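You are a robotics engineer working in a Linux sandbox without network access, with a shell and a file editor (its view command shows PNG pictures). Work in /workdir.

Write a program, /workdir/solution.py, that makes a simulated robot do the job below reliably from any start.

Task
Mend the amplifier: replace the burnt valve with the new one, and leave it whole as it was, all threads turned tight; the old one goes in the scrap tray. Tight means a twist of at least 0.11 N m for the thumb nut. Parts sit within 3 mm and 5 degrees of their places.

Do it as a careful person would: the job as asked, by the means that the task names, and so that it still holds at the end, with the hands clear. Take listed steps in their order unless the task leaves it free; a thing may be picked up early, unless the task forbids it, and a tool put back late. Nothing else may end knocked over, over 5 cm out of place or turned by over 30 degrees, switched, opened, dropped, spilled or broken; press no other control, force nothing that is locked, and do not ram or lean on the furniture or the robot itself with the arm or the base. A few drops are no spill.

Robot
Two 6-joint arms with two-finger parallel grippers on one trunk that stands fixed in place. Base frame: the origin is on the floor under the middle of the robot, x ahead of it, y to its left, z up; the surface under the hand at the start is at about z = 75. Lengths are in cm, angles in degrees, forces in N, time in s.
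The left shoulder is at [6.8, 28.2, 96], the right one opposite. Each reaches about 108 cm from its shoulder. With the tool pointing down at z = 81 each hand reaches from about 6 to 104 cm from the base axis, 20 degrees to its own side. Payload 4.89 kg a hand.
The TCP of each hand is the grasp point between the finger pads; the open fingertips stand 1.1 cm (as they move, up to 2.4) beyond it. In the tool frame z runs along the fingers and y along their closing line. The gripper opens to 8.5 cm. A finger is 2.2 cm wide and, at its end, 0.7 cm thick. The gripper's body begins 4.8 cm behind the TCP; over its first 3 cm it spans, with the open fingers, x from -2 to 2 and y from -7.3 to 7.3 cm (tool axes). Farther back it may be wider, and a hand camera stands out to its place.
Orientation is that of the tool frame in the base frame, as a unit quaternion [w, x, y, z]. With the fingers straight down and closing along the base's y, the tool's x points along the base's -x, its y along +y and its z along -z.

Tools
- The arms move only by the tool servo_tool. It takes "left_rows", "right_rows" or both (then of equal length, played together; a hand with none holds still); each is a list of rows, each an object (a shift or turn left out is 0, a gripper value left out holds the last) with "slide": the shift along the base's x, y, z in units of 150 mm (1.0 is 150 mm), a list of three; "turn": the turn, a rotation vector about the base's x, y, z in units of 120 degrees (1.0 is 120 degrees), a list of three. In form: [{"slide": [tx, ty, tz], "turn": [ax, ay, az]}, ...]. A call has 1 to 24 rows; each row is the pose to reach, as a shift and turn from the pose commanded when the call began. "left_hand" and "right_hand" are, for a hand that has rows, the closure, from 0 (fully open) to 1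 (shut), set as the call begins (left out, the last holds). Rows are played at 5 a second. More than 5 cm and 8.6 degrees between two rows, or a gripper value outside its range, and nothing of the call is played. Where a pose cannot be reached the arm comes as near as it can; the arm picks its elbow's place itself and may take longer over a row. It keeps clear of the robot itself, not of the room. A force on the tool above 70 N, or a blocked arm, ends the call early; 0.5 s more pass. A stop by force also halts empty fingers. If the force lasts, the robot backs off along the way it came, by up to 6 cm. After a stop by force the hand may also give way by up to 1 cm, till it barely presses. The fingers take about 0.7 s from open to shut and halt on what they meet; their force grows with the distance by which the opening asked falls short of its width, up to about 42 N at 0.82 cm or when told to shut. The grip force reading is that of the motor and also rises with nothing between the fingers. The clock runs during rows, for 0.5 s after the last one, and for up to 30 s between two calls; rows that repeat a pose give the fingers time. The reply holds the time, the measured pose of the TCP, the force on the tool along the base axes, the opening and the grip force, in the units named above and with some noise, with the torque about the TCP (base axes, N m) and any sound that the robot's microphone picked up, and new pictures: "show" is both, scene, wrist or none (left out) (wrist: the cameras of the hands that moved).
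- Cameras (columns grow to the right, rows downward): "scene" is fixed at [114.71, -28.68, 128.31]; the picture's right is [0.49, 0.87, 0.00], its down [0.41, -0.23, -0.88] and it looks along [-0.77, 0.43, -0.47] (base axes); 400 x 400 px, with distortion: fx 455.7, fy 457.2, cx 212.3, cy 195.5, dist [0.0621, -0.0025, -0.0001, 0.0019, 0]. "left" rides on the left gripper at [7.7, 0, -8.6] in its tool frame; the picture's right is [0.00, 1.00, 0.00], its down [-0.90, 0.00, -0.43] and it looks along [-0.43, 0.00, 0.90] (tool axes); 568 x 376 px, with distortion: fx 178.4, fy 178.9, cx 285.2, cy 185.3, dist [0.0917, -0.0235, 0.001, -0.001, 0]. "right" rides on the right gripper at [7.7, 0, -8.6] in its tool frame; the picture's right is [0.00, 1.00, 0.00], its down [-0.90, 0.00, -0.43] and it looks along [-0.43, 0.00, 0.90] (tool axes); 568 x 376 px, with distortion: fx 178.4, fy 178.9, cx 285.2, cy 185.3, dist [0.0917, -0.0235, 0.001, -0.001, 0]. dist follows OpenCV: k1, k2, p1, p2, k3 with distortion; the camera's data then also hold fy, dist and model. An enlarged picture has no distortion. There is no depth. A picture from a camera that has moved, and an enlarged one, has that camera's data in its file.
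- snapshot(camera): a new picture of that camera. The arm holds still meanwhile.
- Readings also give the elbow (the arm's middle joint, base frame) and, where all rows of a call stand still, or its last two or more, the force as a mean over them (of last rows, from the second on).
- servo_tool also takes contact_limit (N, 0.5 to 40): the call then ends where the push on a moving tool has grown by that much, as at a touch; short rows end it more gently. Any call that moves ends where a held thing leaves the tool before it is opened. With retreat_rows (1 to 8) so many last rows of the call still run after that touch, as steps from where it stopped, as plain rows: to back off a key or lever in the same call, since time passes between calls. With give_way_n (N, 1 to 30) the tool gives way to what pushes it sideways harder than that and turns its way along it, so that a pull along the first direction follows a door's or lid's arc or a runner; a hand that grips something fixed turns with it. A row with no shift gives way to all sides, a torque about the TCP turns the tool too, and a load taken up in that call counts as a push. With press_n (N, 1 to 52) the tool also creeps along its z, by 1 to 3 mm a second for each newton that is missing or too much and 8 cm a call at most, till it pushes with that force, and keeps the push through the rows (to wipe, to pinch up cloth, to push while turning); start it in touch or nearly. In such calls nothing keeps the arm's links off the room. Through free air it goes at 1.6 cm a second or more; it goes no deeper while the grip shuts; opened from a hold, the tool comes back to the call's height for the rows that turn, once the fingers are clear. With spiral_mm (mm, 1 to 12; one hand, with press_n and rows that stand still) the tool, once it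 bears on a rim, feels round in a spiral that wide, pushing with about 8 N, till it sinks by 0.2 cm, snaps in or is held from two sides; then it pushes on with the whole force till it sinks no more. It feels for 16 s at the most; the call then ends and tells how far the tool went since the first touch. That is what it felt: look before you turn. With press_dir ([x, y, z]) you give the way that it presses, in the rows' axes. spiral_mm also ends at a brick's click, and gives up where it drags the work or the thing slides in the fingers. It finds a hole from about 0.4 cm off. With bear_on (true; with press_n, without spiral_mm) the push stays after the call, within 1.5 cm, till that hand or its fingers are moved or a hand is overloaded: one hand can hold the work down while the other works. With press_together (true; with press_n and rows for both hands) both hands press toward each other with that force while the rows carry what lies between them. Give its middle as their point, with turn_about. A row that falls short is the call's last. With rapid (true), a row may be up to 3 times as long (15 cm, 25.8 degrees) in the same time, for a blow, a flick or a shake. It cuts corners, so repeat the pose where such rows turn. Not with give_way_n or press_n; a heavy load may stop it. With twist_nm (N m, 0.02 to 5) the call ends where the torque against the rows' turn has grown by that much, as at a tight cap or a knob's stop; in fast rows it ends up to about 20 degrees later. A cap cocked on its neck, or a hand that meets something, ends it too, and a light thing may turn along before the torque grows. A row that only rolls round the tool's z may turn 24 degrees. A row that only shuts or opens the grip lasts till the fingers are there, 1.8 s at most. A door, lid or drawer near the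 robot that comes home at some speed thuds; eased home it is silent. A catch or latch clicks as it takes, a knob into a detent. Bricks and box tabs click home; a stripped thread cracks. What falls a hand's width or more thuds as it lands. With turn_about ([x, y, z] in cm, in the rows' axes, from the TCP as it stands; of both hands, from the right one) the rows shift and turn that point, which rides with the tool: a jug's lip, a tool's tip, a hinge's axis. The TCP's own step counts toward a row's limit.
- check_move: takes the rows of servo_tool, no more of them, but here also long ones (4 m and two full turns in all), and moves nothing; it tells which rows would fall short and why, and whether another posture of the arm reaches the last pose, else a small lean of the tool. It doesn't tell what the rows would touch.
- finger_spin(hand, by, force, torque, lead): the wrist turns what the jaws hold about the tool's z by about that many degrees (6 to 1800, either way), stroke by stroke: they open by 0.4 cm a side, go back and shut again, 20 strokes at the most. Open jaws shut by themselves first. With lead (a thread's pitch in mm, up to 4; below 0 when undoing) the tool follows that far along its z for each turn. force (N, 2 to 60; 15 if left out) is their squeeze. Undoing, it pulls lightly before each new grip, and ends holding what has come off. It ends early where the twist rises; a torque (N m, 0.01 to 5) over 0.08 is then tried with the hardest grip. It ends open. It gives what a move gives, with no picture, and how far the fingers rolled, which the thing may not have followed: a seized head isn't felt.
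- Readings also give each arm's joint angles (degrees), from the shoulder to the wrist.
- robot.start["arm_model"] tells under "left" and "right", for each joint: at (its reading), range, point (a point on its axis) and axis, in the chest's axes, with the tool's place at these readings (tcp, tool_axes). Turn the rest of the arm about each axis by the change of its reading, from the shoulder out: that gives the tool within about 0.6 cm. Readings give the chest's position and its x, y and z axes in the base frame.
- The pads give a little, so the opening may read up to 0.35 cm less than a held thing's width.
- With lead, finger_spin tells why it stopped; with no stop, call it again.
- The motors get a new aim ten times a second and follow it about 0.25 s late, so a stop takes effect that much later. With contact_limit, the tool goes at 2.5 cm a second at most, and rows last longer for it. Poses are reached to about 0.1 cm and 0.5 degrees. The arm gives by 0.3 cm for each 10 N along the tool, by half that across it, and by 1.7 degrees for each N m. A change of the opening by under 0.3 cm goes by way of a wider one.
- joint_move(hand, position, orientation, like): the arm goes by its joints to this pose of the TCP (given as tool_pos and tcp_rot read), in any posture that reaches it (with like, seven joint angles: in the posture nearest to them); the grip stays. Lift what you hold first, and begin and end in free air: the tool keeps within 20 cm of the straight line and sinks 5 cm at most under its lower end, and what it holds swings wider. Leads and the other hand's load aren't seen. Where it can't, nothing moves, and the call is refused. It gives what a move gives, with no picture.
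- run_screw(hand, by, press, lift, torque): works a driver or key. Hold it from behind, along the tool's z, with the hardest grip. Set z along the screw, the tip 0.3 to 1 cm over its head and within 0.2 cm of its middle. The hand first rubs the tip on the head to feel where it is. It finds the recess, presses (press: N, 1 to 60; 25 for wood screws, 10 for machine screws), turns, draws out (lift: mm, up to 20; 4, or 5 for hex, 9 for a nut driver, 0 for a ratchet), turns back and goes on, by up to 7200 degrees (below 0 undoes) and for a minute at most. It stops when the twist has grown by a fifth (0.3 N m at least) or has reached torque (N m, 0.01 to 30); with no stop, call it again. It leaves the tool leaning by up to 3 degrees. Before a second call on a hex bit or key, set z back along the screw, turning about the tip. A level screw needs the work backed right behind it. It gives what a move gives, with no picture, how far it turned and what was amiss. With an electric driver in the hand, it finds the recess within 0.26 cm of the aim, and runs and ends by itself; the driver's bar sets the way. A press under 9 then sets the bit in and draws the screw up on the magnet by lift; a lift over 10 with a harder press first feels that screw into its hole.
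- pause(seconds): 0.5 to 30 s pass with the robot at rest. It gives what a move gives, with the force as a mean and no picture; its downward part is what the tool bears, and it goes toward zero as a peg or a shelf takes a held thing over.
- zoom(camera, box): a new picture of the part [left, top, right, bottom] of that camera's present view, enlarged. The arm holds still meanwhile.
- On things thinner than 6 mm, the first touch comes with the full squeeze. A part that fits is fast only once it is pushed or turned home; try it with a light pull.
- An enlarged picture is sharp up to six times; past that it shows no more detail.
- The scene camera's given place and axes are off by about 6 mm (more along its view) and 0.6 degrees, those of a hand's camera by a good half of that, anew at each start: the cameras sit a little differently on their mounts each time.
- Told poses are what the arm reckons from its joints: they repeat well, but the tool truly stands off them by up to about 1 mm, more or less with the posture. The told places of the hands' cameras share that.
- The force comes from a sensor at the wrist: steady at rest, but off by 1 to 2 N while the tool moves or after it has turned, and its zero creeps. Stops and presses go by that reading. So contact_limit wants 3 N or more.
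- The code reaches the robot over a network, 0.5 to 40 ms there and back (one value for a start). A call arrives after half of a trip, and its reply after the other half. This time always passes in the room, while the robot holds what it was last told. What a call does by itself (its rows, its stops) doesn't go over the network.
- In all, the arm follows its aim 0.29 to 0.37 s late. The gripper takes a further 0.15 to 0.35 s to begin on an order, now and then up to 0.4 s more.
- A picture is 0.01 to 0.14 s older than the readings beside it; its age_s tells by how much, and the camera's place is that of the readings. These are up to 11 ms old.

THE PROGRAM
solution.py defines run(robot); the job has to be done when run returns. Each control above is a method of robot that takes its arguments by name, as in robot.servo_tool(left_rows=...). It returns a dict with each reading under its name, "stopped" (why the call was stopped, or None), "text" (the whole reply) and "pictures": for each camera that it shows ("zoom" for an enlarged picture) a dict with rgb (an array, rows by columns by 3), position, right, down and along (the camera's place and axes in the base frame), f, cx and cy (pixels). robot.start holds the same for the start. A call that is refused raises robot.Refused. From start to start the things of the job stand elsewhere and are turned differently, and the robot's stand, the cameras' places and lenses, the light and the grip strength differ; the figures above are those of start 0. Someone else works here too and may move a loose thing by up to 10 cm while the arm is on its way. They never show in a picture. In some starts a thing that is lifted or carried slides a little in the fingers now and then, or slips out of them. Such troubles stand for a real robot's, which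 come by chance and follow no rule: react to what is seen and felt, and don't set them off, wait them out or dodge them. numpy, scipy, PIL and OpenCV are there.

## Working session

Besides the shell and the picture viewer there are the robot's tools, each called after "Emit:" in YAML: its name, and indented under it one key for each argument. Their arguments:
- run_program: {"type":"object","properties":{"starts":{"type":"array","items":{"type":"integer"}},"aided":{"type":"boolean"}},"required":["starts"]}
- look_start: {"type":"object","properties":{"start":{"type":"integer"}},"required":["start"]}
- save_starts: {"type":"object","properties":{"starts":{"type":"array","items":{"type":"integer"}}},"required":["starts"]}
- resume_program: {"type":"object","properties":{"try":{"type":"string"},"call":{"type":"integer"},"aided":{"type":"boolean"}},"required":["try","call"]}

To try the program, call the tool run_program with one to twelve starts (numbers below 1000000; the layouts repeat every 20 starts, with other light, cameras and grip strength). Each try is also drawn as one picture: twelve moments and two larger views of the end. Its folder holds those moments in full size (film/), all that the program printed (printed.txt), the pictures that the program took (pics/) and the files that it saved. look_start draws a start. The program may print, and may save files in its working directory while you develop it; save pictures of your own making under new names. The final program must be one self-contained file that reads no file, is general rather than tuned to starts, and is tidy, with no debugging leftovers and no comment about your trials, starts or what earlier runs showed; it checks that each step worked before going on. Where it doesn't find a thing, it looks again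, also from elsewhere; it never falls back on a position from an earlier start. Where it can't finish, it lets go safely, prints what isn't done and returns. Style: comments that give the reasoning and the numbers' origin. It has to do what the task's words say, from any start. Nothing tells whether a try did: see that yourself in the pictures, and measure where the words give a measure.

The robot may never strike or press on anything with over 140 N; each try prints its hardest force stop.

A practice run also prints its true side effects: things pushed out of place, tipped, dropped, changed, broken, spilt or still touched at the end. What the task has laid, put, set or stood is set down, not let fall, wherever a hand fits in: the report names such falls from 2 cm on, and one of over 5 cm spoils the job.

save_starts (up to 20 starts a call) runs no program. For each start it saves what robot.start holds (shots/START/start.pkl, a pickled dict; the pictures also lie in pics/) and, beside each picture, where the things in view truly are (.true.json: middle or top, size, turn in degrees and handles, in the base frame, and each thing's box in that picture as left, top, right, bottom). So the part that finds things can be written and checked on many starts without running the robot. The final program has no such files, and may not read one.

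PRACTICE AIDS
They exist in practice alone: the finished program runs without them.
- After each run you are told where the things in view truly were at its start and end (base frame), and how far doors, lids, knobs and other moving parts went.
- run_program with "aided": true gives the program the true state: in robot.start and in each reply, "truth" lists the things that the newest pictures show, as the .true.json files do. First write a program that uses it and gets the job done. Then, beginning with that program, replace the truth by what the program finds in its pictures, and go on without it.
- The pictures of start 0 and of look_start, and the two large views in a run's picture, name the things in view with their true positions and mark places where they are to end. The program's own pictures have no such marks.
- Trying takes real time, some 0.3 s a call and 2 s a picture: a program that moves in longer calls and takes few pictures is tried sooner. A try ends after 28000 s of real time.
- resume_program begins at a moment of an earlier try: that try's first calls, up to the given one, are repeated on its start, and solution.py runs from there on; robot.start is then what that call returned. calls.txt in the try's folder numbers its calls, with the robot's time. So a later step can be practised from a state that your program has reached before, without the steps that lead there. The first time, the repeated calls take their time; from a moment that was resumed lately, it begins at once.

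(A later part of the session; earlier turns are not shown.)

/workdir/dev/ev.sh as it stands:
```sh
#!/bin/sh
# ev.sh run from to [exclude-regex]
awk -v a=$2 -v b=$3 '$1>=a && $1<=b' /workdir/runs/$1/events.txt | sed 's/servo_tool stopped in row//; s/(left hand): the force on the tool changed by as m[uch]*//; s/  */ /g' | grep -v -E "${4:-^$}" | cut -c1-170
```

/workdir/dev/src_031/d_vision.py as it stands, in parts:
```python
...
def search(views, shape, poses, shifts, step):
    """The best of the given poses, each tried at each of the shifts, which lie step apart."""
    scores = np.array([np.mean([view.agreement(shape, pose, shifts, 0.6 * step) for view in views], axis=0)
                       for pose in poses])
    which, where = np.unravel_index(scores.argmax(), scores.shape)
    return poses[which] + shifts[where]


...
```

```bash
cd /workdir && cat src/f_stock.py; cat dev/trace.py; cat dev/x4.py dev/x8.py
```

```text
# ---------------------------------------------------------------- getting about and finding things

AREA = np.array([18, 50])    # half depth and half width of what the survey's pictures cover


class Failure(Exception):
    """The job cannot be finished."""


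def cells(points):
    """Indices into a map with cells of half a centimetre; negative ones wrap round."""
    return np.round(2 * points[..., 0]).astype(int), np.round(2 * points[..., 1]).astype(int)


class Workplace:
    """What stands on the bench and where, and the arm that does the job."""

    def __init__(self, robot):
        self.arms = [Arm(robot, 'left'), Arm(robot, 'right')]
        self.arm = None
        self.bench = BENCH
        self.centre = None         # of the work area
        self.first_views = None    # of the work area, before anything was moved
        self.headroom = 1.5        # of a load over what it passes
        self.clutter = None        # points that are taken by things foreign to the job
        self.amplifier = Thing('amplifier', AMPLIFIER, (6.3, 10, 8.3), 0.4, boxes=CHASSIS + UPRIGHTS)
        self.tray = Thing('scrap tray', TRAY, (5.5, 4.25, 2.8), 0.45, RED, boxes=TRAY_BOXES)
        self.guard = Thing('guard', GUARD, (2.2, 10, 1.5), 0.45, GREEN, (0.75, 1.65), (0, 0, 11.5))
        self.nuts = [Thing(f'{side} nut', NUT, (1.07, 1.07, 1.48), 0.52, YELLOW, (0.74, 1.86), (0, y, 13), NUT_HOLE)
                     for side, y in (('left', 8.5), ('right', -8.5))]
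        self.can = Thing('can', CAN, (1.44, 1.44, 7.02), 0.55, None, (5.4, 1.6), (0, 0, 4.2), CAN_HOLE)
        self.burnt = Thing('burnt valve', BURNT, (1.04, 1.04, 5.33), 0.42, None, (3.5, 1.85), (0, 0, 4.3))
        self.valve = Thing('new valve', VALVE, (1.04, 1.04, 5.33), 0.42, None, (3.5, 1.85), (0, 0, 4.3))
        self.parts = [*self.nuts, self.guard, self.can, self.burnt, self.valve]
        for part in self.parts:
            part.fitted = part is not self.valve

    def standing(self, but=None):
        """The things whose places are known, the amplifier at least roughly."""
        loose = [thing for thing in (self.tray, *self.parts) if thing.pose and not thing.lost]
        return [thing for thing in (self.amplifier, *loose) if thing is not but and thing is not self.arm.load]

    def place_amplifier(self, pose):
        self.amplifier.pose = pose
        for part in self.parts:
            if part.fitted:
                part.pose = pose @ part.home

    def at_home(self, part):
        """Whether the part stands at its home or is caught just over it."""
        return span(part.pose.t, self.amplifier.pose(part.home.t)) < 0.4 and not fallen(part.pose)

    # ---- getting about

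    def clear_height(self):
        """The TCP's height at which fingers and load pass 1.5 over the thumb nuts."""
        arm = self.arm
        hang = np.linalg.norm(arm.held.t) if arm.load else 0
        return self.bench + 16 + max(2.5, hang)

    def rise(self):
        arm, height = self.arm, self.clear_height()
        if arm.aim.t[2] < height - 0.3:
            arm.move(arm.within_reach(arm.aim.at_height(height)))

    def travel(self, goal, opening=None):
        """Over everything to the place above the goal, or to the goal if that is higher."""
        self.rise()
        self.arm.swing_to(self.arm.within_reach(goal.at_height(max(goal.t[2], self.clear_height()))), opening)

    def retire(self, arm):
        """Up and back to the arm's own side, out of the other's way."""
        self.arm = arm
        self.travel(hand_at(level(arm.shoulder, self.bench + 35) + (34, -6 * arm.sign, 0)))

    def relief(self):
        """A map of heights over the bench, widened by a cell. Clutter is known only in layers of 2 cm."""
        points = np.concatenate([self.clutter.data + 2 * Z, *(thing.pose(thing.points) for thing in self.standing())])
        heights = np.zeros((400, 400))
        np.maximum.at(heights, cells(points), points[:, 2] - self.bench)
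        return maximum_filter(heights, 3, mode='wrap')

    def carry(self, goal):
        """Takes the load to a place above the goal, gently and low: should it slip, it is to fall little
        and on nothing. It goes out by one gate and in by another, each leg at a height of its own."""
        arm, start, relief = self.arm, self.arm.aim, self.relief()
        beside = maximum_filter(relief, 9, mode='wrap')
        body = np.concatenate([arm.held(arm.load.points), hand_skin(arm.opening)])
        # On the middle leg the hand first rolls on the spot and then moves.
        roll, shares = arm.roll_for(goal), np.r_[np.zeros(15), np.linspace(0, 1, 30)]
        turns = [Pose(R=start.R @ turn(-part * Z)) for part in np.linspace(0, roll, 15)]
        turns += [turns[-1].nudged(share * turns[-1].way_to(Pose(R=goal.R))) for share in shares[15:]]
        turning = np.array([pose(body) for pose in turns])

        def leg(a, b, bodies):
            points = bodies + (level(a) + np.outer(shares, level(b - a)))[:, None]
            height = (relief[cells(points)] - points[..., 2]).max() + self.headroom
            under = 2 * beside[cells(points[:, :len(arm.load.points)])].max(1)
            # What is round rolls on in the line of the way, and the bench is narrow; so across it counts more.
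            rolls = 2 * abs(b[0] - a[0]) * height * arm.load.round
            return height, span(a, b) * (height + under.mean()) + rolls, under[-1]

        def gates(end, bodies):
            shifts = [shift for radius in (7, 9, 12) for shift in ring(radius, 12)
                      if arm.reaches(end.at_height(self.clear_height()) + shift)]
            return [(end + shift, *leg(end.t, end.t + shift, bodies)) for shift in (np.zeros(3), *shifts)]

        ways = []
        for (a, out, harm_a, under_a), (b, into, harm_b, under_b) in itertools.product(
                gates(start, turning[0]), gates(goal, turning[-1])):
            across, harm, _ = leg(a.t, b.t, turning)
            heights = np.array([start.t[2] - self.bench, out, across, into, goal.t[2] - self.bench])
            climbs = abs(np.diff(heights ** 2)).sum() / 2 + abs(np.diff(heights[1:4])) @ (under_a, under_b)
            ways.append((harm_a + harm + harm_b + climbs, a, b, heights[1:4]))
        _, a, b, heights = min(ways, key=lambda way: way[0])
        for end, height, rolled in zip((a, b, goal), self.bench + heights, (0, roll, 0)):
            self.glide(arm.aim.at_height(height))
            if abs(rolled) > 1:
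                arm.roll(rolled)
            self.glide(end.at_height(height))

    def glide(self, goal):
        """Twice the force that reads as a touch, and less than half of what shifts the amplifier."""
        if abs(self.arm.aim.way_to(goal)).max() > 0.3 and self.arm.feel(goal, force=8, pace=2.5):
            self.headroom += 4
            self.amplifier.lost = True
            raise Setback('the hand met something on its way')

    # ---- looking

    def look_round(self, point, radius, height=0):
        """Pictures from three sides: the camera stands 7.7 off the hand's axis, so a roll takes it round."""
        arm, views = self.arm, []
        way = -1 if arm.posture(arm.pose)[1] > 0 else 1
        over = arm.within_reach(hand_at(level(point, max(self.bench + height, self.clear_height()))))
        for yaw in (-115, 0, 115)[::way]:
            self.travel(hand_at(over.t, yaw - arm.posture(over)[1]))
            views.append(arm.look(point, radius))
        return views[::way]

    def calibrate(self, guess):
        """Measures how the camera sits on its mount, and with it the guard's pose, from pictures of the
        guard. Rolls tell the mount's shifts from its turns, leans its depth, and a step aside its roll."""
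        arm, views, middle = self.arm, [], self.guard.middle(guess)
        for yaw, lean, step in ((-90, 0, 0), (0, 20, 0), (0, -20, 0), (0, 0, 12), (90, 0, 0)):
            hand = hand_at(middle, guess.yaw + yaw, lean)
            self.travel(Pose(hand((-3, step * arm.sign, -12)), hand.R))
            views.append(arm.look(middle, 11))
        mount, pose = fit_mount(views, self.guard, guess)
        for part in (self.guard, *self.nuts):
            if agreement_of(views, part.shape, pose @ self.guard.home.inverse() @ part.home) < 0.8 * part.sure:
                return None
        arm.mount = mount
        return pose

    def find_amplifier(self):
        """By its green guard, which is the easiest to tell. The first look goes to the middle of
        what both arms reach, the next ones to the places round it."""
        for place in ((68, 8), (68, 38), (68, -22), (45, 20), (45, -10)):
            centre = level(place, self.bench + 11.5)
            views = self.look_round(centre, 22, 33)
            for guess in scan(views, self.guard, centre + lattice(26, 0.5), [0], 0.5):
                guard = self.calibrate(guess)
                if guard:
                    pose = guard @ self.guard.home.inverse()
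                    self.bench = pose.t[2]
                    # The guard is alike at both ends; the chassis tells which way the amplifier faces.
                    self.place_amplifier(max((pose, pose @ Pose(R=turn(180 * Z))),
                                             key=lambda way: agreement_of(views, AMPLIFIER, way, 0.3)))
                    return True
        return False

    def take_stock(self):
        """Finds everything before anything is taken apart. The first arm that reaches both nuts does the job."""
        for arm, other in (self.arms, self.arms[::-1]):
            self.retire(other)
            self.retire(arm)
            if self.find_amplifier() and all(arm.reaches(hand_at(nut.pose.t + 6 * Z)) for nut in self.nuts):
                break
        else:
            raise Failure('no amplifier was found within reach')
        # The work area has more room on that arm's side.
        self.centre = self.amplifier.pose.t + (1, 8 * arm.sign, 0)
        self.first_views = self.survey()
        for thing in (self.tray, self.valve):
            self.find(thing)
        places = self.work_area(0.5)
        foreign = np.min([thing.gap(places) for thing in self.standing()], axis=0) > 1.5
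        self.clutter = cKDTree(carve(self.first_views, places[foreign]))

    def work_area(self, step, ahead=0):
        places = self.centre + lattice(AREA[1], step)
        return places[self.inside(places) > 0] + ahead * X

    def inside(self, points):
        """How far the points lie inside the work area."""
        return np.min(AREA - abs(points - self.centre)[:, :2], axis=1)

    def survey(self, ahead=0):
        """Pictures of the work area from three stations."""
        stations = [self.centre + (ahead, y * self.arm.sign, 0) for y in (-24, 0, 24)]
        return [view for station in stations for view in self.look_round(station, 18, 25)]

    def supports(self, thing, places):
        """The places raised to what a part could rest on there, and its home, to which it may have fallen back."""
        if not thing.home:
            return places
        others = self.standing(but=thing)
        places[:, 2] = np.maximum(self.bench, np.max([other.top(places) for other in others], axis=0))
        for other in others:
            if other.round:
                places = places[other.gap(places) > 0.1]
        home = self.amplifier.pose(thing.home.t)
        return np.concatenate([places, *(home + lattice(thing.extent / 3, 0.2) + z * Z for z in (0, 0.4, 0.8, 1.2))])

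    def leads(self, thing):
        """Guesses at the thing's pose: near the place where it was last, then wherever the work area has
        changed, then from other stations."""
        step = 0.3 if thing.round else 0.5
        if thing.pose:
            places = self.supports(thing, level(thing.middle(), self.bench) + lattice(thing.extent + 3, step))
            views = self.look_round(np.median(places, axis=0) + Z, 2 * thing.extent + 3)
            places = places[self.clutter.query(places)[0] > 0.5]
            yield from scan(views, thing, places, [0, 90], step)
            if thing.round:
                yield from scan(views, thing, places, range(15, 90, 15), step)
            views, places = self.survey(), self.supports(thing, self.work_area(step))
            yield from scan(views, thing, places[changed(views, self.first_views, places + Z)], [0, 90], step, keep=6)
        else:
            yield from scan(self.first_views, thing, self.work_area(step), [0], step)
        for ahead in (14, -14):
            yield from scan(self.survey(ahead), thing, self.supports(thing, self.work_area(step, ahead)), [0, 90], step)

    def find(self, thing):
        thing.lost = True
        if not any(self.inspect(thing, guess) for guess in self.leads(thing)):
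            raise Failure(f'the {thing.name} was not found')

    def inspect(self, thing, guess, doubt=1.0):
        """Measures the thing's pose from three sides, if it is near the guess."""
        views = self.look_round(thing.middle(guess), thing.extent + 2)
        if thing is self.amplifier and self.guard.fitted:
            for view in views:
                view.hide((guess @ self.guard.home)(self.guard.points))
        pose, spread = guess, (0.2, 0.2, 0.2, 3, 3, 3)
        for _ in range(2):
            poses = turned(thing, pose, pose.R.T[[0, 1 if thing.round else 2]], 3 * thing.swing)
            poses += [thing.upended(way) for way in poses if 45 < way.tilt < 135]
            if thing in self.nuts:      # so squat that a guess tells little of how it lies
                poses += [Pose(thing.middle(pose), R) @ Pose(-thing.height / 2 * Z) for R in thing.stances([0, 90])]
            pose = search(views, thing.shape, poses, lattice(0.5, 0.1, (X, Y, Z)), 0.1)
            if not thing.round:
                # Long straight edges and the guard's slots also agree well when slid along themselves.
                pose = search(views, thing.shape, [pose], lattice(5, 0.1), 0.1)
        pose, _ = max((fit(views, thing.shape, start, spread) for start in (guess, pose)), key=lambda found: found[1])
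        # A tilt too small to be told is taken for none.
        if pose.tilt < max(1.3 * thing.swing, 3):
            pose, spread = Pose(pose.t, turn(pose.yaw * Z)), (0.2, 0.2, 0.2, HELD, HELD, HELD if thing.round else 1)
        pose, agreement = fit(views, thing.shape, right_way(views, thing, pose), spread)
        # The two nuts look alike, and so do the two valves.
        twins = [other for other in self.standing(but=thing) if other.radius == thing.radius]
        if agreement < doubt * thing.sure or any(twin.gap(thing.middle(pose)[None]) == 0 for twin in twins):
            return False
        if thing.middle(pose)[2] - thing.depth(pose.R) < self.bench - 0.6:
            return False     # nothing lies in the bench
        thing.pose, thing.lost = pose, False
        if thing is self.amplifier:
            self.place_amplifier(Pose(level(pose.t, self.bench), turn(pose.yaw * Z)))
        return True

    def look_again(self, thing):
        if not self.inspect(thing, thing.pose):
            self.find(thing)

    def glance(self, thing):
        """One picture from where the hand is, to see that the thing is still there, and just where.
        The hand looks along a fallen part, and so can tell only how far it lies to the side."""
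        views, was = [self.arm.look(thing.middle(), thing.extent + 1.5)], thing.pose
        axes = [unit(np.cross(Z, was.R[:, 2]))] if fallen(was) else (X, Y)
        pose = search(views, thing.shape, [was], lattice(1.4, 0.07, axes), 0.07)
        free = HELD if fallen(was) else 0.2
        pose, agreement = fit(views, thing.shape, pose, (free, free, HELD, HELD, HELD, HELD if thing.round else 2))
        if agreement < (0.4 if fallen(was) else 0.8) * thing.sure or thing.fitted and span(pose.t, was.t) > 0.5:
            thing.lost, self.amplifier.lost = True, thing.fitted
            raise Setback(f'the {thing.name} is not where it was')
        thing.pose = right_way(views, thing, pose)
        if thing.pose is not pose:
            raise Setback(f'the {thing.name} lies the other way round')

    def sight(self, shape, feature, hand, aside):
        """How far a feature of the amplifier stands off its known place. Told poses are off by up to 0.1
        with the posture; a look with the hand turned as it will work cancels that. The hand steps aside
        so that neither it nor a load hides the feature."""
        point = self.amplifier.pose(feature)
        guess = Pose(level(point, self.bench), self.amplifier.pose.R)
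        self.travel(Pose(guess.t - hand.R @ aside, hand.R))
        views = [self.arm.look(point, 3)]
        pose = search(views, shape, [guess], lattice(0.45, 0.03), 0.03)
        pose, agreement = fit(views, shape, pose, (0.1, 0.1, HELD, HELD, HELD, HELD), reaches=(3, 2))
        if agreement < 0.35:
            self.amplifier.lost = True
            raise Setback('the amplifier is not where it was')
        return pose.t - guess.t


# ---- development only
import pickle, time as _time
class Logged:
    def __init__(self, robot):
        self._r, self.start, self.Refused = robot, robot.start, robot.Refused
        self._f = open('log.pkl', 'wb'); self.n = -1; self.clock = 0; self.truth = {}
        self._put('start', {}, robot.start)
    def _put(self, name, kw, r):
        self.n += 1; self.clock = r.get('clock', self.clock)
        if r.get('truth'): self.truth = r['truth']
        d = dict(r)
        d['pictures'] = {c: {**p, 'rgb': cv2.imencode('.png', p['rgb'])[1]} for c, p in r.get('pictures', {}).items()}
        pickle.dump((name, '/'.join(_stack[-2:]), kw, d), self._f); self._f.flush()
        heard = [l for l in r['text'].split('\n') if 'heard' in l]
        if r['stopped'] or heard or name == 'finger_spin':
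            s = 'right' if 'right_rows' in kw or kw.get('hand') == 'right' else 'left'
            _note(f"! {name} {(r['stopped'] or '')[:70]} {heard} pos {r[s + '_tool_pos']} F {r[s + '_wrist_force']} T {r[s + '_ft_torque'][2]} w {r[s + '_width']}")
    def __getattr__(self, name):
        fn = getattr(self._r, name)
        def call(**kw):
            r = fn(**kw); self._put(name, kw, r); return r
        return call
_stack = []; _R = []; _ev = []
def _note(s): print(f"{_R[0].n:4d} {_R[0].clock:6.1f} " + ' ' * len(_stack) + s, file=_ev[0], flush=True)
def _show(x):
    if isinstance(x, Pose): return f"[{x.t[0]:.2f} {x.t[1]:.2f} {x.t[2]:.2f} y{x.yaw:.1f} t{x.tilt:.1f}]"
    if isinstance(x, Thing): return x.name
    if isinstance(x, (float, np.floating)): return f"{x:.2f}"
    if isinstance(x, np.ndarray) and x.size < 7: return str(np.round(x, 2))
    if isinstance(x, (bool, int, str, np.bool_)): return str(x)
    if isinstance(x, tuple): return ' '.join(map(_show, x))
    return ''
_TRUE = {'guard': 'valve guard', 'can': 'screening can', 'left nut': 'thumb nut', 'right nut': 'thumb nut'}
def _err(th, pose):
    ts = [t for t in _R[0].truth if t['name'] == _TRUE.get(th.name, th.name) and 'centre' in t]
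    if not ts or pose is None: return ''
    mid = pose((2.85 if 'valve' in th.name else 6.95 if th.name == 'amplifier' else th.height / 2) * Z + (3 * X if th.name == 'amplifier' else 0))
    t = min(ts, key=lambda t: np.linalg.norm(mid - t['centre']))
    return f" ERR {th.name} {np.round(mid - t['centre'], 2)} tilt {pose.tilt:.1f}/{t.get('tilt')}"
def _wrap(owner, name):
    fn = getattr(owner, name)
    def wrapped(self, *a, **k):
        th = next((x for x in a if isinstance(x, Thing)), None)
        _note(f"{name} {_show(a)}"); _stack.append(name + (':' + th.name if th else ''))
        try: out = fn(self, *a, **k)
        except Exception as e:
            _stack.pop(); _note(f"{name} RAISED {e}"); raise
        _stack.pop()
        if name == 'check_hold': _note(f"= held {_show(self.arm.held)} slant {self.slant():.1f}" + _err(self.arm.load, self.arm.pose @ self.arm.held))
        elif name in ('glance', 'inspect'): _note(f"= {_show(out)} {_show(th.pose)}" + _err(th, th.pose))
        elif _show(out): _note(f"= {_show(out)}")
        return out
    setattr(owner, name, wrapped)
for _n in 'calibrate find inspect glance sight survey retire carry'.split(): _wrap(Workplace, _n)
for _n in 'best take draw_out check_hold park discard seat confirm unscrew start_thread screw_on withdraw set_down tighten line_up'.split():
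    if hasattr(Job, _n): _wrap(Job, _n)
_fit, _scan, _run = fit, scan, run
def fit(*a, **k):
    out = _fit(*a, **k)
    if not _stack or not _stack[-1].startswith('calibrate'): _note(f"fit {_show(out)}")
    return out
def scan(*a, **k):
    t = _time.process_time(); out = _scan(*a, **k); _note(f"scan {_time.process_time() - t:.1f}s {_show(tuple(out))}"); return out
def run(robot):
    _ev.append(open('events.txt', 'w')); _R.append(Logged(robot))
    (experiment if 'experiment' in globals() else _run)(_R[0])


# state at the start of each step, for resumed tries
def _pp(p): return p and (p.t, p.R)
def _up(p): return p and Pose(*p)
def _dump(job):
    things = {t.name: (_pp(t.pose), t.fitted, t.lost) for t in (job.amplifier, job.tray, *job.parts)}
    arms = [(_pp(a.mount), a.load and a.load.name, _pp(a.held), _pp(a.aim), _pp(a.pose), a.opening) for a in job.arms]
    return dict(things=things, arms=arms, arm=job.arm and job.arms.index(job.arm), bench=job.bench,
                clutter=job.clutter and np.array(job.clutter.data), n=_R[0].n, centre=job.centre,
                first=[(cv2.imencode('.png', v.rgb)[1], v.f, v.centre, _pp(v.told), _pp(v.camera), cv2.imencode('.png', v.open)[1]) for v in job.first_views or []] if _count[0] == 1 else None)
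def restore(run, step):
    """The job as it stood before that step of that run."""
    s = pickle.load(open(f'/workdir/runs/{run}/state_{step}.pkl', 'rb'))
    robot = _R[0]; now = robot.start
    start = pickle.load(open(f'/workdir/runs/{run}/log.pkl', 'rb'))[3]
    for p in start['pictures'].values(): p['rgb'] = cv2.imdecode(p['rgb'], -1)
    robot.start = start; job = Job(robot)
    names = {t.name: t for t in (job.amplifier, job.tray, *job.parts)}
    for k, (p, f, l) in s['things'].items(): names[k].pose, names[k].fitted, names[k].lost = _up(p), f, l
    for a, (m, load, held, aim, pose, op) in zip(job.arms, s['arms']):
        a.mount, a.load, a.held, a.aim, a.pose, a.opening = _up(m), load and names[load], _up(held), _up(aim), _up(pose), op
    job.arm, job.bench, job.clutter = job.arms[s['arm']], s['bench'], cKDTree(s['clutter'])
    job.centre, job.first_views = s['centre'], []
    for rgb, f, c, told, cam, op in pickle.load(open(f'/workdir/runs/{run}/state_1.pkl', 'rb'))['first']:
        v = View(dict(rgb=cv2.imdecode(rgb, -1), f=f, cx=c[0], cy=c[1], position=told[0], right=told[1][:, 0], down=told[1][:, 1], along=told[1][:, 2]))
        v.camera, v.open = _up(cam), cv2.imdecode(op, -1); job.first_views.append(v)
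    _count[0] = step
    return job
_persist, _count = Job.persist, [0]
def _new_persist(self, step, *a):
    if self.arm: pickle.dump(_dump(self), open(f'state_{_count[0]}.pkl', 'wb'))
    _note(f'STEP {_count[0]}'); _count[0] += 1
    return _persist(self, step, *a)
Job.persist = _new_persist


# drops parts on purpose, to practise the recoveries
CHANCE = {'burnt valve': .7, 'new valve': .7, 'can': .45, 'guard': .15, 'left nut': .2, 'right nut': .2}
def experiment(robot):
    import os, zlib
    rng = np.random.default_rng(zlib.crc32(robot.start['pictures']['scene']['rgb'].tobytes()) + SEED)
    if int(os.getcwd().split('start')[-1]) < 100: CHANCE.update(dict.fromkeys(CHANCE, 0))
    state = {'left': None, 'seen': set()}
    play, take, persist = Arm.play, Job.take, Job.persist
    def new_persist(self, step, *a):
        th = next((x for x in a if isinstance(x, Thing)), None)
        state['left'] = rng.uniform(2, 36) if th and rng.random() < CHANCE[th.name] else None
        return persist(self, step, *a)
    def new_play(self, rows, opening=None, **o):
        if self.load and state['left'] is not None and 'turn_about' not in o:
            far = np.linalg.norm(np.array(rows)[:, :3], axis=1)
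            if far[-1] > state['left']:
                k = int(np.argmax(far > state['left'])); state['left'] = None
                play(self, rows[:k + 1], opening, **o)
                _note(f'DROP {self.load.name} from {_show(self.pose @ self.held)}')
                w = 2 * self.load.radius
                play(self, [np.zeros(6)], w + 1)
                return play(self, [np.zeros(6)], w - 0.8)
            state['left'] -= far[-1]
        return play(self, rows, opening, **o)
    Arm.play, Job.persist = new_play, new_persist
    jaws = Arm.jaws
    def new_jaws(self, opening):
        jaws(self, opening)
        if _stack and _stack[-1].startswith('tighten'):
            pose = self.pose; self.look(pose(2 * Z), 3); self.pose = pose
            ts = [t for t in robot.truth if t['name'] == 'thumb nut']
            if ts: _note(f"YAW {opening:.0f} {min(ts, key=lambda t: span(t['centre'], pose.t))['yaw']}")
    Arm.jaws = new_jaws
    _run(robot)
SEED = 0


def experiment(robot):
    job = restore('025_start101', 5); arm = job.arm
    arm.load = None
    arm.read(robot._r.pause(seconds=0.5)); arm.aim = arm.pose
    job.guard.pose, job.guard.lost, job.guard.fitted = Pose((60.29, 8.12, 74.99), turn(0.6 * Z)), False, False
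    _wrap(Job, 'draw_out')
    job.persist(job.clear_away, job.guard)
    job.persist(job.put_guard_on)
```

```bash
cd /workdir && sh dev/ev.sh 031_start55 285 345 | cut -c1-170 | head -120
```

```text
 285 929.9 fit [81.14 11.48 75.10 y0.1 t0.0] 0.64
 285 929.9 = [ 0.09 -0.02 0. ]
 285 929.9 sight [ 0. -8.5 12.5] [81.06 3.00 89.00 y90.1 t180.0] 6 6.00 0
 287 932.5 fit [81.07 -5.50 75.10 y0.1 t0.0] 0.66
 287 932.5 = [-0.01 0. 0. ]
 287 932.5 take guard
 287 932.5 best guard 
 287 932.5 = [76.03 44.03 77.50 y89.9 t180.0]
 291 946.4 glance guard
 292 946.4 fit [76.11 44.06 75.10 y-0.3 t0.0] 0.97
 292 946.4 = [76.11 44.06 75.10 y-0.3 t0.0] ERR guard [0.11 0.06 0.15] tilt 0.0/0
 294 949.7 glance guard
 295 949.7 fit [76.07 44.05 75.10 y-0.3 t0.0] 0.90
 295 949.7 = [76.07 44.05 75.10 y-0.3 t0.0] ERR guard [0.07 0.05 0.15] tilt 0.0/0
 298 953.3 check_hold 
 299 953.3 fit [-0.03 0.01 2.42 y89.8 t179.7] 0.87
 299 953.3 = held [-0.03 0.01 2.42 y89.8 t179.7] slant -0.1 ERR guard [0.11 0.09 0.13] tilt 0.2/0
 299 953.3 best guard 
 299 953.3 = [81.11 3.03 89.02 y89.6 t179.7]
 299 953.3 carry [81.11 3.03 89.02 y89.6 t179.7]
 303 983.0 carry RAISED the guard slipped out of the fingers
 303 983.0 seat RAISED the guard slipped out of the fingers
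 303 983.0 withdraw 
 305 985.6 seat guard 1.20 
 305 985.6 line_up guard
 305 985.6 best guard 
 305 985.6 = [81.11 2.99 89.00 y89.8 t180.0]
 305 985.6 sight [ 0. 8.5 12.5] [81.11 2.99 89.00 y89.8 t180.0] 6 6.00 0
 307 987.3 fit [80.78 11.63 75.10 y-0.2 t0.0] 0.22
 307 987.3 sight RAISED the amplifier is not where it was
 307 987.3 line_up RAISED the amplifier is not where it was
 307 987.3 seat RAISED the amplifier is not where it was
 307 987.3 withdraw 
 308 988.7 inspect amplifier [81.11 2.99 75.10 y-0.2 t0.0]
 317 1000.2 fit [81.03 3.05 75.16 y0.0 t0.5] 0.41
 317 1000.2 fit [81.03 3.05 75.15 y-0.0 t0.3] 0.41
 317 1000.2 fit [81.04 3.05 75.15 y-0.1 t0.0] 0.41
 317 1000.2 = True [81.04 3.05 75.10 y-0.1 t0.0] ERR amplifier [0.04 0.05 0.15] tilt 0.0/0
 317 1000.2 seat guard 1.20 
 317 1000.2 line_up guard
 317 1000.2 best guard 
 317 1000.2 = [81.04 3.05 89.00 y89.9 t180.0]
 317 1000.2 sight [ 0. 8.5 12.5] [81.04 3.05 89.00 y89.9 t180.0] 6 6.00 0
 320 1008.2 fit [80.78 11.63 75.10 y-0.1 t0.0] 0.24
 320 1008.2 sight RAISED the amplifier is not where it was
 320 1008.2 line_up RAISED the amplifier is not where it was
 320 1008.2 seat RAISED the amplifier is not where it was
 320 1008.2 withdraw 
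 321 1009.6 inspect amplifier [81.04 3.05 75.10 y-0.1 t0.0]
 330 1021.1 fit [81.07 3.05 75.10 y-0.1 t0.7] 0.40
 330 1021.1 fit [81.07 3.05 75.10 y-0.1 t0.8] 0.40
 330 1021.1 fit [81.04 3.05 75.12 y-0.1 t0.0] 0.40
 330 1021.1 = True [81.04 3.05 75.10 y-0.1 t0.0] ERR amplifier [0.04 0.05 0.15] tilt 0.0/0
 330 1021.1 seat guard 1.20 
 330 1021.1 line_up guard
 330 1021.1 best guard 
 330 1021.1 = [81.04 3.05 89.00 y89.9 t180.0]
 330 1021.1 sight [ 0. 8.5 12.5] [81.04 3.05 89.00 y89.9 t180.0] 6 6.00 0
 333 1029.0 fit [80.80 11.59 75.10 y-0.1 t0.0] 0.25
 333 1029.0 sight RAISED the amplifier is not where it was
 333 1029.0 line_up RAISED the amplifier is not where it was
 333 1029.0 seat RAISED the amplifier is not where it was
 333 1029.0 withdraw 
 334 1030.4 inspect amplifier [81.04 3.05 75.10 y-0.1 t0.0]
 343 1041.9 fit [81.08 3.05 75.09 y-0.0 t0.7] 0.41
 343 1041.9 fit [81.07 3.05 75.09 y-0.0 t0.7] 0.41
 343 1041.9 fit [81.05 3.05 75.11 y-0.1 t0.0] 0.40
 343 1041.9 = False [81.04 3.05 75.10 y-0.1 t0.0] ERR amplifier [0.04 0.05 0.15] tilt 0.0/0
 343 1041.9 find amplifier
```

```bash
cd /workdir && grep -n "STEP\|RAISED\|glance\|ERR valve guard\|ERR guard" runs/031_start56/events.txt | cut -c1-170 | head -80; cat runs/031_start56/printed.txt
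```

```text
1:   0    0.0 STEP 0
22:  64  105.8 STEP 1
26:  66  110.4  glance left nut
29:  69  113.5  glance left nut
46:  90  338.1 STEP 2
50:  93  346.8  glance right nut
53:  96  349.9  glance right nut
70: 115  571.0 STEP 3
74: 118  578.9  glance guard
76: 119  578.9  =  [75.91 2.94 86.52 y0.0 t0.0] ERR guard [-0.09 -0.06  0.07] tilt 0.0/0
77: 121  582.2  glance guard
79: 122  582.2  glance RAISED the guard is not where it was
80: 122  582.2 take RAISED the guard is not where it was
94: 149  625.8   = True [75.94 2.96 86.54 y-0.1 t0.0] ERR guard [-0.06 -0.04  0.09] tilt 0.0/0
97: 151  631.4  glance guard
99: 152  631.4  =  [75.93 2.98 86.54 y-0.1 t0.0] ERR guard [-0.07 -0.02  0.09] tilt 0.0/0
100: 154  634.6  glance guard
102: 155  634.6  =  [75.94 1.83 86.54 y-0.0 t0.0] ERR guard [-0.06 -1.17  0.09] tilt 0.0/0
106: 159  639.5 = held [0.01 -0.05 2.39 y-89.8 t179.9] slant -0.1 ERR guard [-0.08 -1.18 -0.  ] tilt 0.1/0
113: 170  682.5 STEP 4
117: 173  692.2  glance can
120: 176  695.9  glance can
133: 192  736.2 STEP 5
143: 204  761.6   glance burnt valve
146: 207  765.3   glance burnt valve
156: 220  793.0  glance scrap tray
168: 242  826.5 STEP 6
182: 249  843.2   glance new valve
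185: 252  846.9   glance new valve
205: 281  900.4 STEP 7
219: 288  917.7   glance can
222: 291  921.4   glance can
242: 317  974.8 STEP 8
256: 325  993.7   glance guard
258: 326  993.7   =  [78.36 40.53 75.02 y-0.0 t0.0] ERR guard [-0.04 -0.07  0.07] tilt 0.0/0
259: 328  997.0   glance guard
261: 329  997.0   =  [78.35 40.54 75.02 y-0.0 t0.0] ERR guard [-0.05 -0.06  0.07] tilt 0.0/0
264: 333 1001.4  = held [0.00 -0.05 2.40 y89.9 t179.9] slant -0.1 ERR guard [-0.1  -0.09  0.06] tilt 0.1/0
270: 340 1034.9  = held [0.00 -0.06 2.42 y89.9 t179.9] slant -0.1 ERR guard [-0.04 -0.11 -0.  ] tilt 0.1/0
277: 356 1058.9  = True [75.99 2.96 86.54 y0.0 t0.0] ERR guard [-0.01 -0.04  0.09] tilt 0.0/0
278: 356 1058.9 STEP 9
290: 361 1073.2    glance left nut
293: 364 1076.3    glance left nut
322: 408 1279.9 STEP 10
334: 413 1292.3    glance right nut
337: 416 1295.4    glance right nut
365: 464 1503.1 STEP 11
the guard is not where it was; trying again
The left nut has borne a twist of 0.23 N m.
The right nut has borne a twist of 0.25 N m.
The amplifier is mended.
```

```bash
cd /workdir && sed -n 70,112p runs/031_start56/events.txt | cut -c1-170; ls dev; cat dev/t33.py | head -40; sed -n 1,60p dev/ed.py
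```

```text
 115  571.0 STEP 3
 115  571.0 take guard
 115  571.0  best guard 
 115  571.0  = [75.94 2.96 88.92 y90.0 t180.0]
 118  578.9  glance guard
 119  578.9   fit [75.91 2.94 86.52 y0.0 t0.0] 0.77
 119  578.9  =  [75.91 2.94 86.52 y0.0 t0.0] ERR guard [-0.09 -0.06  0.07] tilt 0.0/0
 121  582.2  glance guard
 122  582.2   fit [75.90 4.10 86.52 y-0.1 t0.0] 0.68
 122  582.2  glance RAISED the guard is not where it was
 122  582.2 take RAISED the guard is not where it was
 122  582.2 withdraw 
 124  584.9 inspect amplifier [75.94 2.96 75.02 y0.0 t0.0]
 133  595.9  fit [75.93 2.98 75.02 y0.0 t0.6] 0.58
 133  595.9  fit [75.93 2.98 75.02 y0.0 t0.6] 0.58
 133  595.9  fit [75.91 2.97 75.03 y0.0 t0.0] 0.57
 133  595.9 = True [75.91 2.97 75.02 y0.0 t0.0] ERR amplifier [-0.09 -0.03  0.07] tilt 0.0/0
 133  595.9 take guard
 133  595.9  find guard
 141  607.8   scan 8.7s [75.91 2.97 86.52 y0.0 t0.0] [75.91 3.17 86.52 y0.0 t0.0] [74.91 7.97 86.82 y10.0 t0.0]
 141  607.8   inspect guard [75.91 2.97 86.52 y0.0 t0.0]
 149  625.8    fit [75.94 2.96 86.54 y-0.0 t0.4] 0.73
 149  625.8    fit [75.94 2.96 86.54 y-0.0 t0.4] 0.73
 149  625.8    fit [75.94 2.96 86.54 y-0.1 t0.0] 0.73
 149  625.8   = True [75.94 2.96 86.54 y-0.1 t0.0] ERR guard [-0.06 -0.04  0.09] tilt 0.0/0
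 149  625.8  best guard 
 149  625.8  = [75.94 2.96 88.94 y-90.1 t180.0]
 151  631.4  glance guard
 152  631.4   fit [75.93 2.98 86.54 y-0.1 t0.0] 0.72
 152  631.4  =  [75.93 2.98 86.54 y-0.1 t0.0] ERR guard [-0.07 -0.02  0.09] tilt 0.0/0
 154  634.6  glance guard
 155  634.6   fit [75.94 1.83 86.54 y-0.0 t0.0] 0.65
 155  634.6  =  [75.94 1.83 86.54 y-0.0 t0.0] ERR guard [-0.06 -1.17  0.09] tilt 0.0/0
 158  639.5 check_hold 
 159  639.5  fit [0.01 -0.05 2.39 y-89.8 t179.9] 0.57
 159  639.5  fit [-1.19 -0.06 2.40 y-89.8 t179.7] 0.67
 159  639.5 = held [0.01 -0.05 2.39 y-89.8 t179.9] slant -0.1 ERR guard [-0.08 -1.18 -0.  ] tilt 0.1/0
 159  639.5 park guard
 159  639.5  best guard 
 159  639.5  = [78.39 39.47 77.41 y-89.8 t179.9]
 159  639.5  carry [78.39 39.47 77.41 y-89.8 t179.9]
 165  672.7  set_down [78.39 39.47 77.41 y-89.8 t179.9]
 168  678.9   ! servo_tool stopped in row 14 (left hand): the force on the tool changed by as muc [] pos [78.39, 39.43, 77.42] F [0.6, 0.1, -0.4] T -0.01 w 4.4
agr.py
agr2.py
base.py
cases.pkl
cases.py
cases2.pkl
dbg.py
drops.py
ed.py
ev.sh
ex1.py
ex2.py
ex3.py
fake.py
gym.py
lay.py
lg.py
log.py
mkcases.py
mkcases2.py
models.py
mont.py
mounts.pkl
moved.py
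nat.py
pop.py
replay.py
rv.py
seats.py
seatstat.py
show.py
slides.py
src_017
src_020
src_022
src_025
src_027
src_028
src_029
src_031
t1.py
t10.py
t11.py
t12.py
t13.py
t14.py
t15.py
t16.py
t17.py
t18.py
t19.py
t2.py
t20.py
t21.py
t22.py
t23.py
t24.py
t25.py
t26.py
t27.py
t28.py
t29.py
t3.py
t30.py
t31.py
t32.py
t33.py
t34.py
t4.py
t5.py
t6.py
t7.py
t8.py
t9.py
tq.py
tq2.py
trace.py
vis.py
x1.py
x2.py
x3.py
x4.py
x5.py
x6.py
x7.py
x8.py
x9.py
# plans of park, discard and seat, played on the fake robot
from fake import *
ims=[]
for run in sys.argv[1:]:
    L=load(run); r=Fake(L); J=Job(r); J.take_stock(); A=J.arm
    A.feel=lambda goal,force=4,pace=.5: (A.move(goal),False)[1]
    paths=[]; h0=J.relief()
    def grab(part):
        t=time.process_time(); hand=J.best(part,J.grips(part)); t=time.process_time()-t
        print(f'    grip {t:.2f}s slant {slant_of(hand.R.T@part.pose.R):.0f} usual {J.usual(part,part.pose,hand)} risk {J.risk(hand,part):.2f} held',np.round((hand.inverse()@part.pose).t,2))
        J.travel(hand,2*part.radius); A.move(hand)
        A.load,A.held,part.fitted=part,A.pose.inverse()@part.pose,False; A.move(A.aim+1.5*Z)
        return A.posture(hand)[1]
    def go(part,hand,w0):
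        k=len(r.path); t=time.process_time(); n=r.n; J.carry(hand); t=time.process_time()-t
        P=np.array([(p@A.held).t for p in r.path[k:]]); paths.append(P)
        d=np.r_[0,np.linalg.norm(np.diff(P[:,:2],axis=0),axis=1)]
        ws=[A.posture(p)[1] for p in r.path[k:]]
        print(f'  {part.name:12s} {t:.1f}s calls {r.n-n} len {d.sum():.0f} mean h {(d*(P[:,2]-75)).sum()/d.sum():.1f} wrist {w0:.0f}->{A.posture(hand)[1]:.0f} [{min(ws):.0f} {max(ws):.0f}] spare {min(A.posture(p)[0] for p in r.path[k:]):.1f} at',np.round(J.amplifier.pose.inverse()(hand.t),0))
        A.move(hand); J.release(); J.rise()
    print(run)
    for part in (*J.nuts,J.guard,J.can):
        w=grab(part); J.set_down=lambda hand: None; got=[]
        c=J.carry; J.carry=lambda hand: got.append(hand); t=time.process_time(); J.park(part); print(f'    park {time.process_time()-t:.2f}s'); J.carry=c; go(part,got[0],w)
    w=grab(J.burnt); go(J.burnt,J.lowered([J.tray.pose(0.4*Z)],[0],min((J.slant() - 45) % 180 - 45, STEEPEST - 3)),w)
    for part in (J.valve,J.can,J.guard,*J.nuts):
        pre=J.hand_home(part); w=grab(part); hand=J.hand_home(part); 
        if angle(pre.R[:,0],hand.R[:,0])>3: print('   sighted at other turn',angle(pre.R[:,0],hand.R[:,0]))
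        go(part,hand,w); part.fitted=True
    h=np.roll(h0,130,axis=1)[70:210,60:280]
    im=np.ascontiguousarray(cv2.applyColorMap(np.uint8(np.clip(h*8,0,255)),cv2.COLORMAP_BONE)[...,::-1])
    im=cv2.resize(im,None,fx=3,fy=3,interpolation=cv2.INTER_NEAREST)
    for P in paths:
        uv=np.c_[(P[:,1]*2+70)*3,(P[:,0]*2-70)*3].astype(int)
        for a,b,z in zip(uv,uv[1:],P[:,2]):
            c=cv2.applyColorMap(np.uint8([[np.clip((z-75)*16,0,255)]]),cv2.COLORMAP_TURBO)[0,0,::-1].tolist(); cv2.line(im,tuple(a.tolist()),tuple(b.tolist()),c,2)
    ims.append(im[::-1,::-1])
cv2.imwrite('/workdir/view/m.png',np.vstack([np.hstack(ims[i:i+2]) for i in range(0,len(ims),2)])[...,::-1])
def sub(path, old, new, count=1):
    path='/workdir/src/'+path
    s=open(path).read()
    assert old in s, (path, old)
    open(path,'w').write(s.replace(old,new,count))
def between(path, a, b, new):
    path='/workdir/src/'+path
    s=open(path).read()
    i=s.index(a); j=s.index(b,i+1) if b else len(s)
    open(path,'w').write(s[:i]+new+s[j:])
```

```bash
cd /workdir && grep -h "ERR guard" runs/02[5-9]*/events.txt runs/03*/events.txt | python -c "
import sys,re,numpy as np
rows={'held':[], 'glance':[], 'inspect':[]}
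for l in sys.stdin:
    m=re.search(r'ERR guard \[([^\]]*)\]',l); e=np.array(m.group(1).split(),float)
    k='held' if 'held' in l else 'inspect' if ('True' in l or 'False' in l) else 'glance'
    rows[k].append((abs(e).max(),l.strip()[:150]))
for k,v in rows.items():
    print(k,len(v)); 
    for e,l in sorted(v)[::-1][:6]: print('   ',l)
"; grep -h -A2 "check_hold" runs/029*/events.txt runs/031*/events.txt | grep "y-\?[89][0-9]\.[0-9] t1[78]" | grep " fit" | awk '{print $NF}' | sort -n | head -20 | xargs
```

```text
held 152
    246  770.5 = held [-0.01 -0.04 2.73 y90.0 t179.9] slant -0.1 ERR guard [-0.06 -1.44  0.08] tilt 0.3/2
    159  639.5 = held [0.01 -0.05 2.39 y-89.8 t179.9] slant -0.1 ERR guard [-0.08 -1.18 -0.  ] tilt 0.1/0
    161  694.0 = held [0.07 -0.04 2.46 y90.2 t179.7] slant 0.2 ERR guard [-0.02 -0.23 -0.02] tilt 0.3/0
    124  564.8 = held [-0.03 -0.10 2.46 y90.1 t179.8] slant 0.0 ERR guard [-0.07 -0.22 -0.02] tilt 0.2/1
    630 1671.8 = held [-0.07 -0.05 2.48 y90.1 t179.6] slant 0.1 ERR guard [ 0.04 -0.21  0.  ] tilt 0.1/0
    636 1701.3 = held [-0.07 -0.06 2.49 y90.1 t179.6] slant 0.1 ERR guard [ 0.   -0.2  -0.05] tilt 0.5/0
glance 224
    155  634.6  =  [75.94 1.83 86.54 y-0.0 t0.0] ERR guard [-0.06 -1.17  0.09] tilt 0.0/0
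    344  956.9  =  [58.60 18.23 73.94 y-12.7 t7.2] ERR guard [ 0.    0.05 -1.01] tilt 7.2/180
    335  938.3  =  [58.61 18.15 73.94 y-12.6 t7.2] ERR guard [ 0.02 -0.03 -1.01] tilt 7.2/180
    326  920.1  =  [58.62 18.23 73.94 y-12.7 t7.2] ERR guard [ 0.03  0.05 -1.01] tilt 7.2/180
    317  901.9  =  [58.62 18.14 73.94 y-12.6 t7.2] ERR guard [ 0.03 -0.04 -1.01] tilt 7.2/180
    308  883.6  =  [58.62 18.25 73.94 y-12.7 t7.2] ERR guard [ 0.03  0.07 -1.01] tilt 7.2/180
inspect 98
    472 1237.3   = False [60.86 15.96 90.40 y-0.2 t0.0] ERR guard [ 23.46 -11.94  90.45] tilt 0.0/0
    463 1220.3   = False [60.86 15.96 90.40 y-0.2 t0.0] ERR guard [ 23.46 -11.94  90.45] tilt 0.0/0
    455 1206.4   = False [60.86 15.96 90.40 y-0.2 t0.0] ERR guard [ 23.46 -11.94  90.45] tilt 0.0/0
    423 1156.8   = False [60.86 15.96 90.40 y-0.2 t0.0] ERR guard [ 23.46 -11.94  90.45] tilt 0.0/0
    415 1143.6   = False [60.86 15.96 90.40 y-0.2 t0.0] ERR guard [ 23.46 -11.94  90.45] tilt 0.0/0
    407 1131.5   = False [60.86 15.96 90.40 y-0.2 t0.0] ERR guard [ 23.46 -11.94  90.45] tilt 0.0/0
0.47 0.49 0.52 0.54 0.56 0.57 0.59 0.60 0.60 0.61 0.61 0.62 0.62 0.62 0.63 0.63 0.64 0.64 0.65 0.65
```

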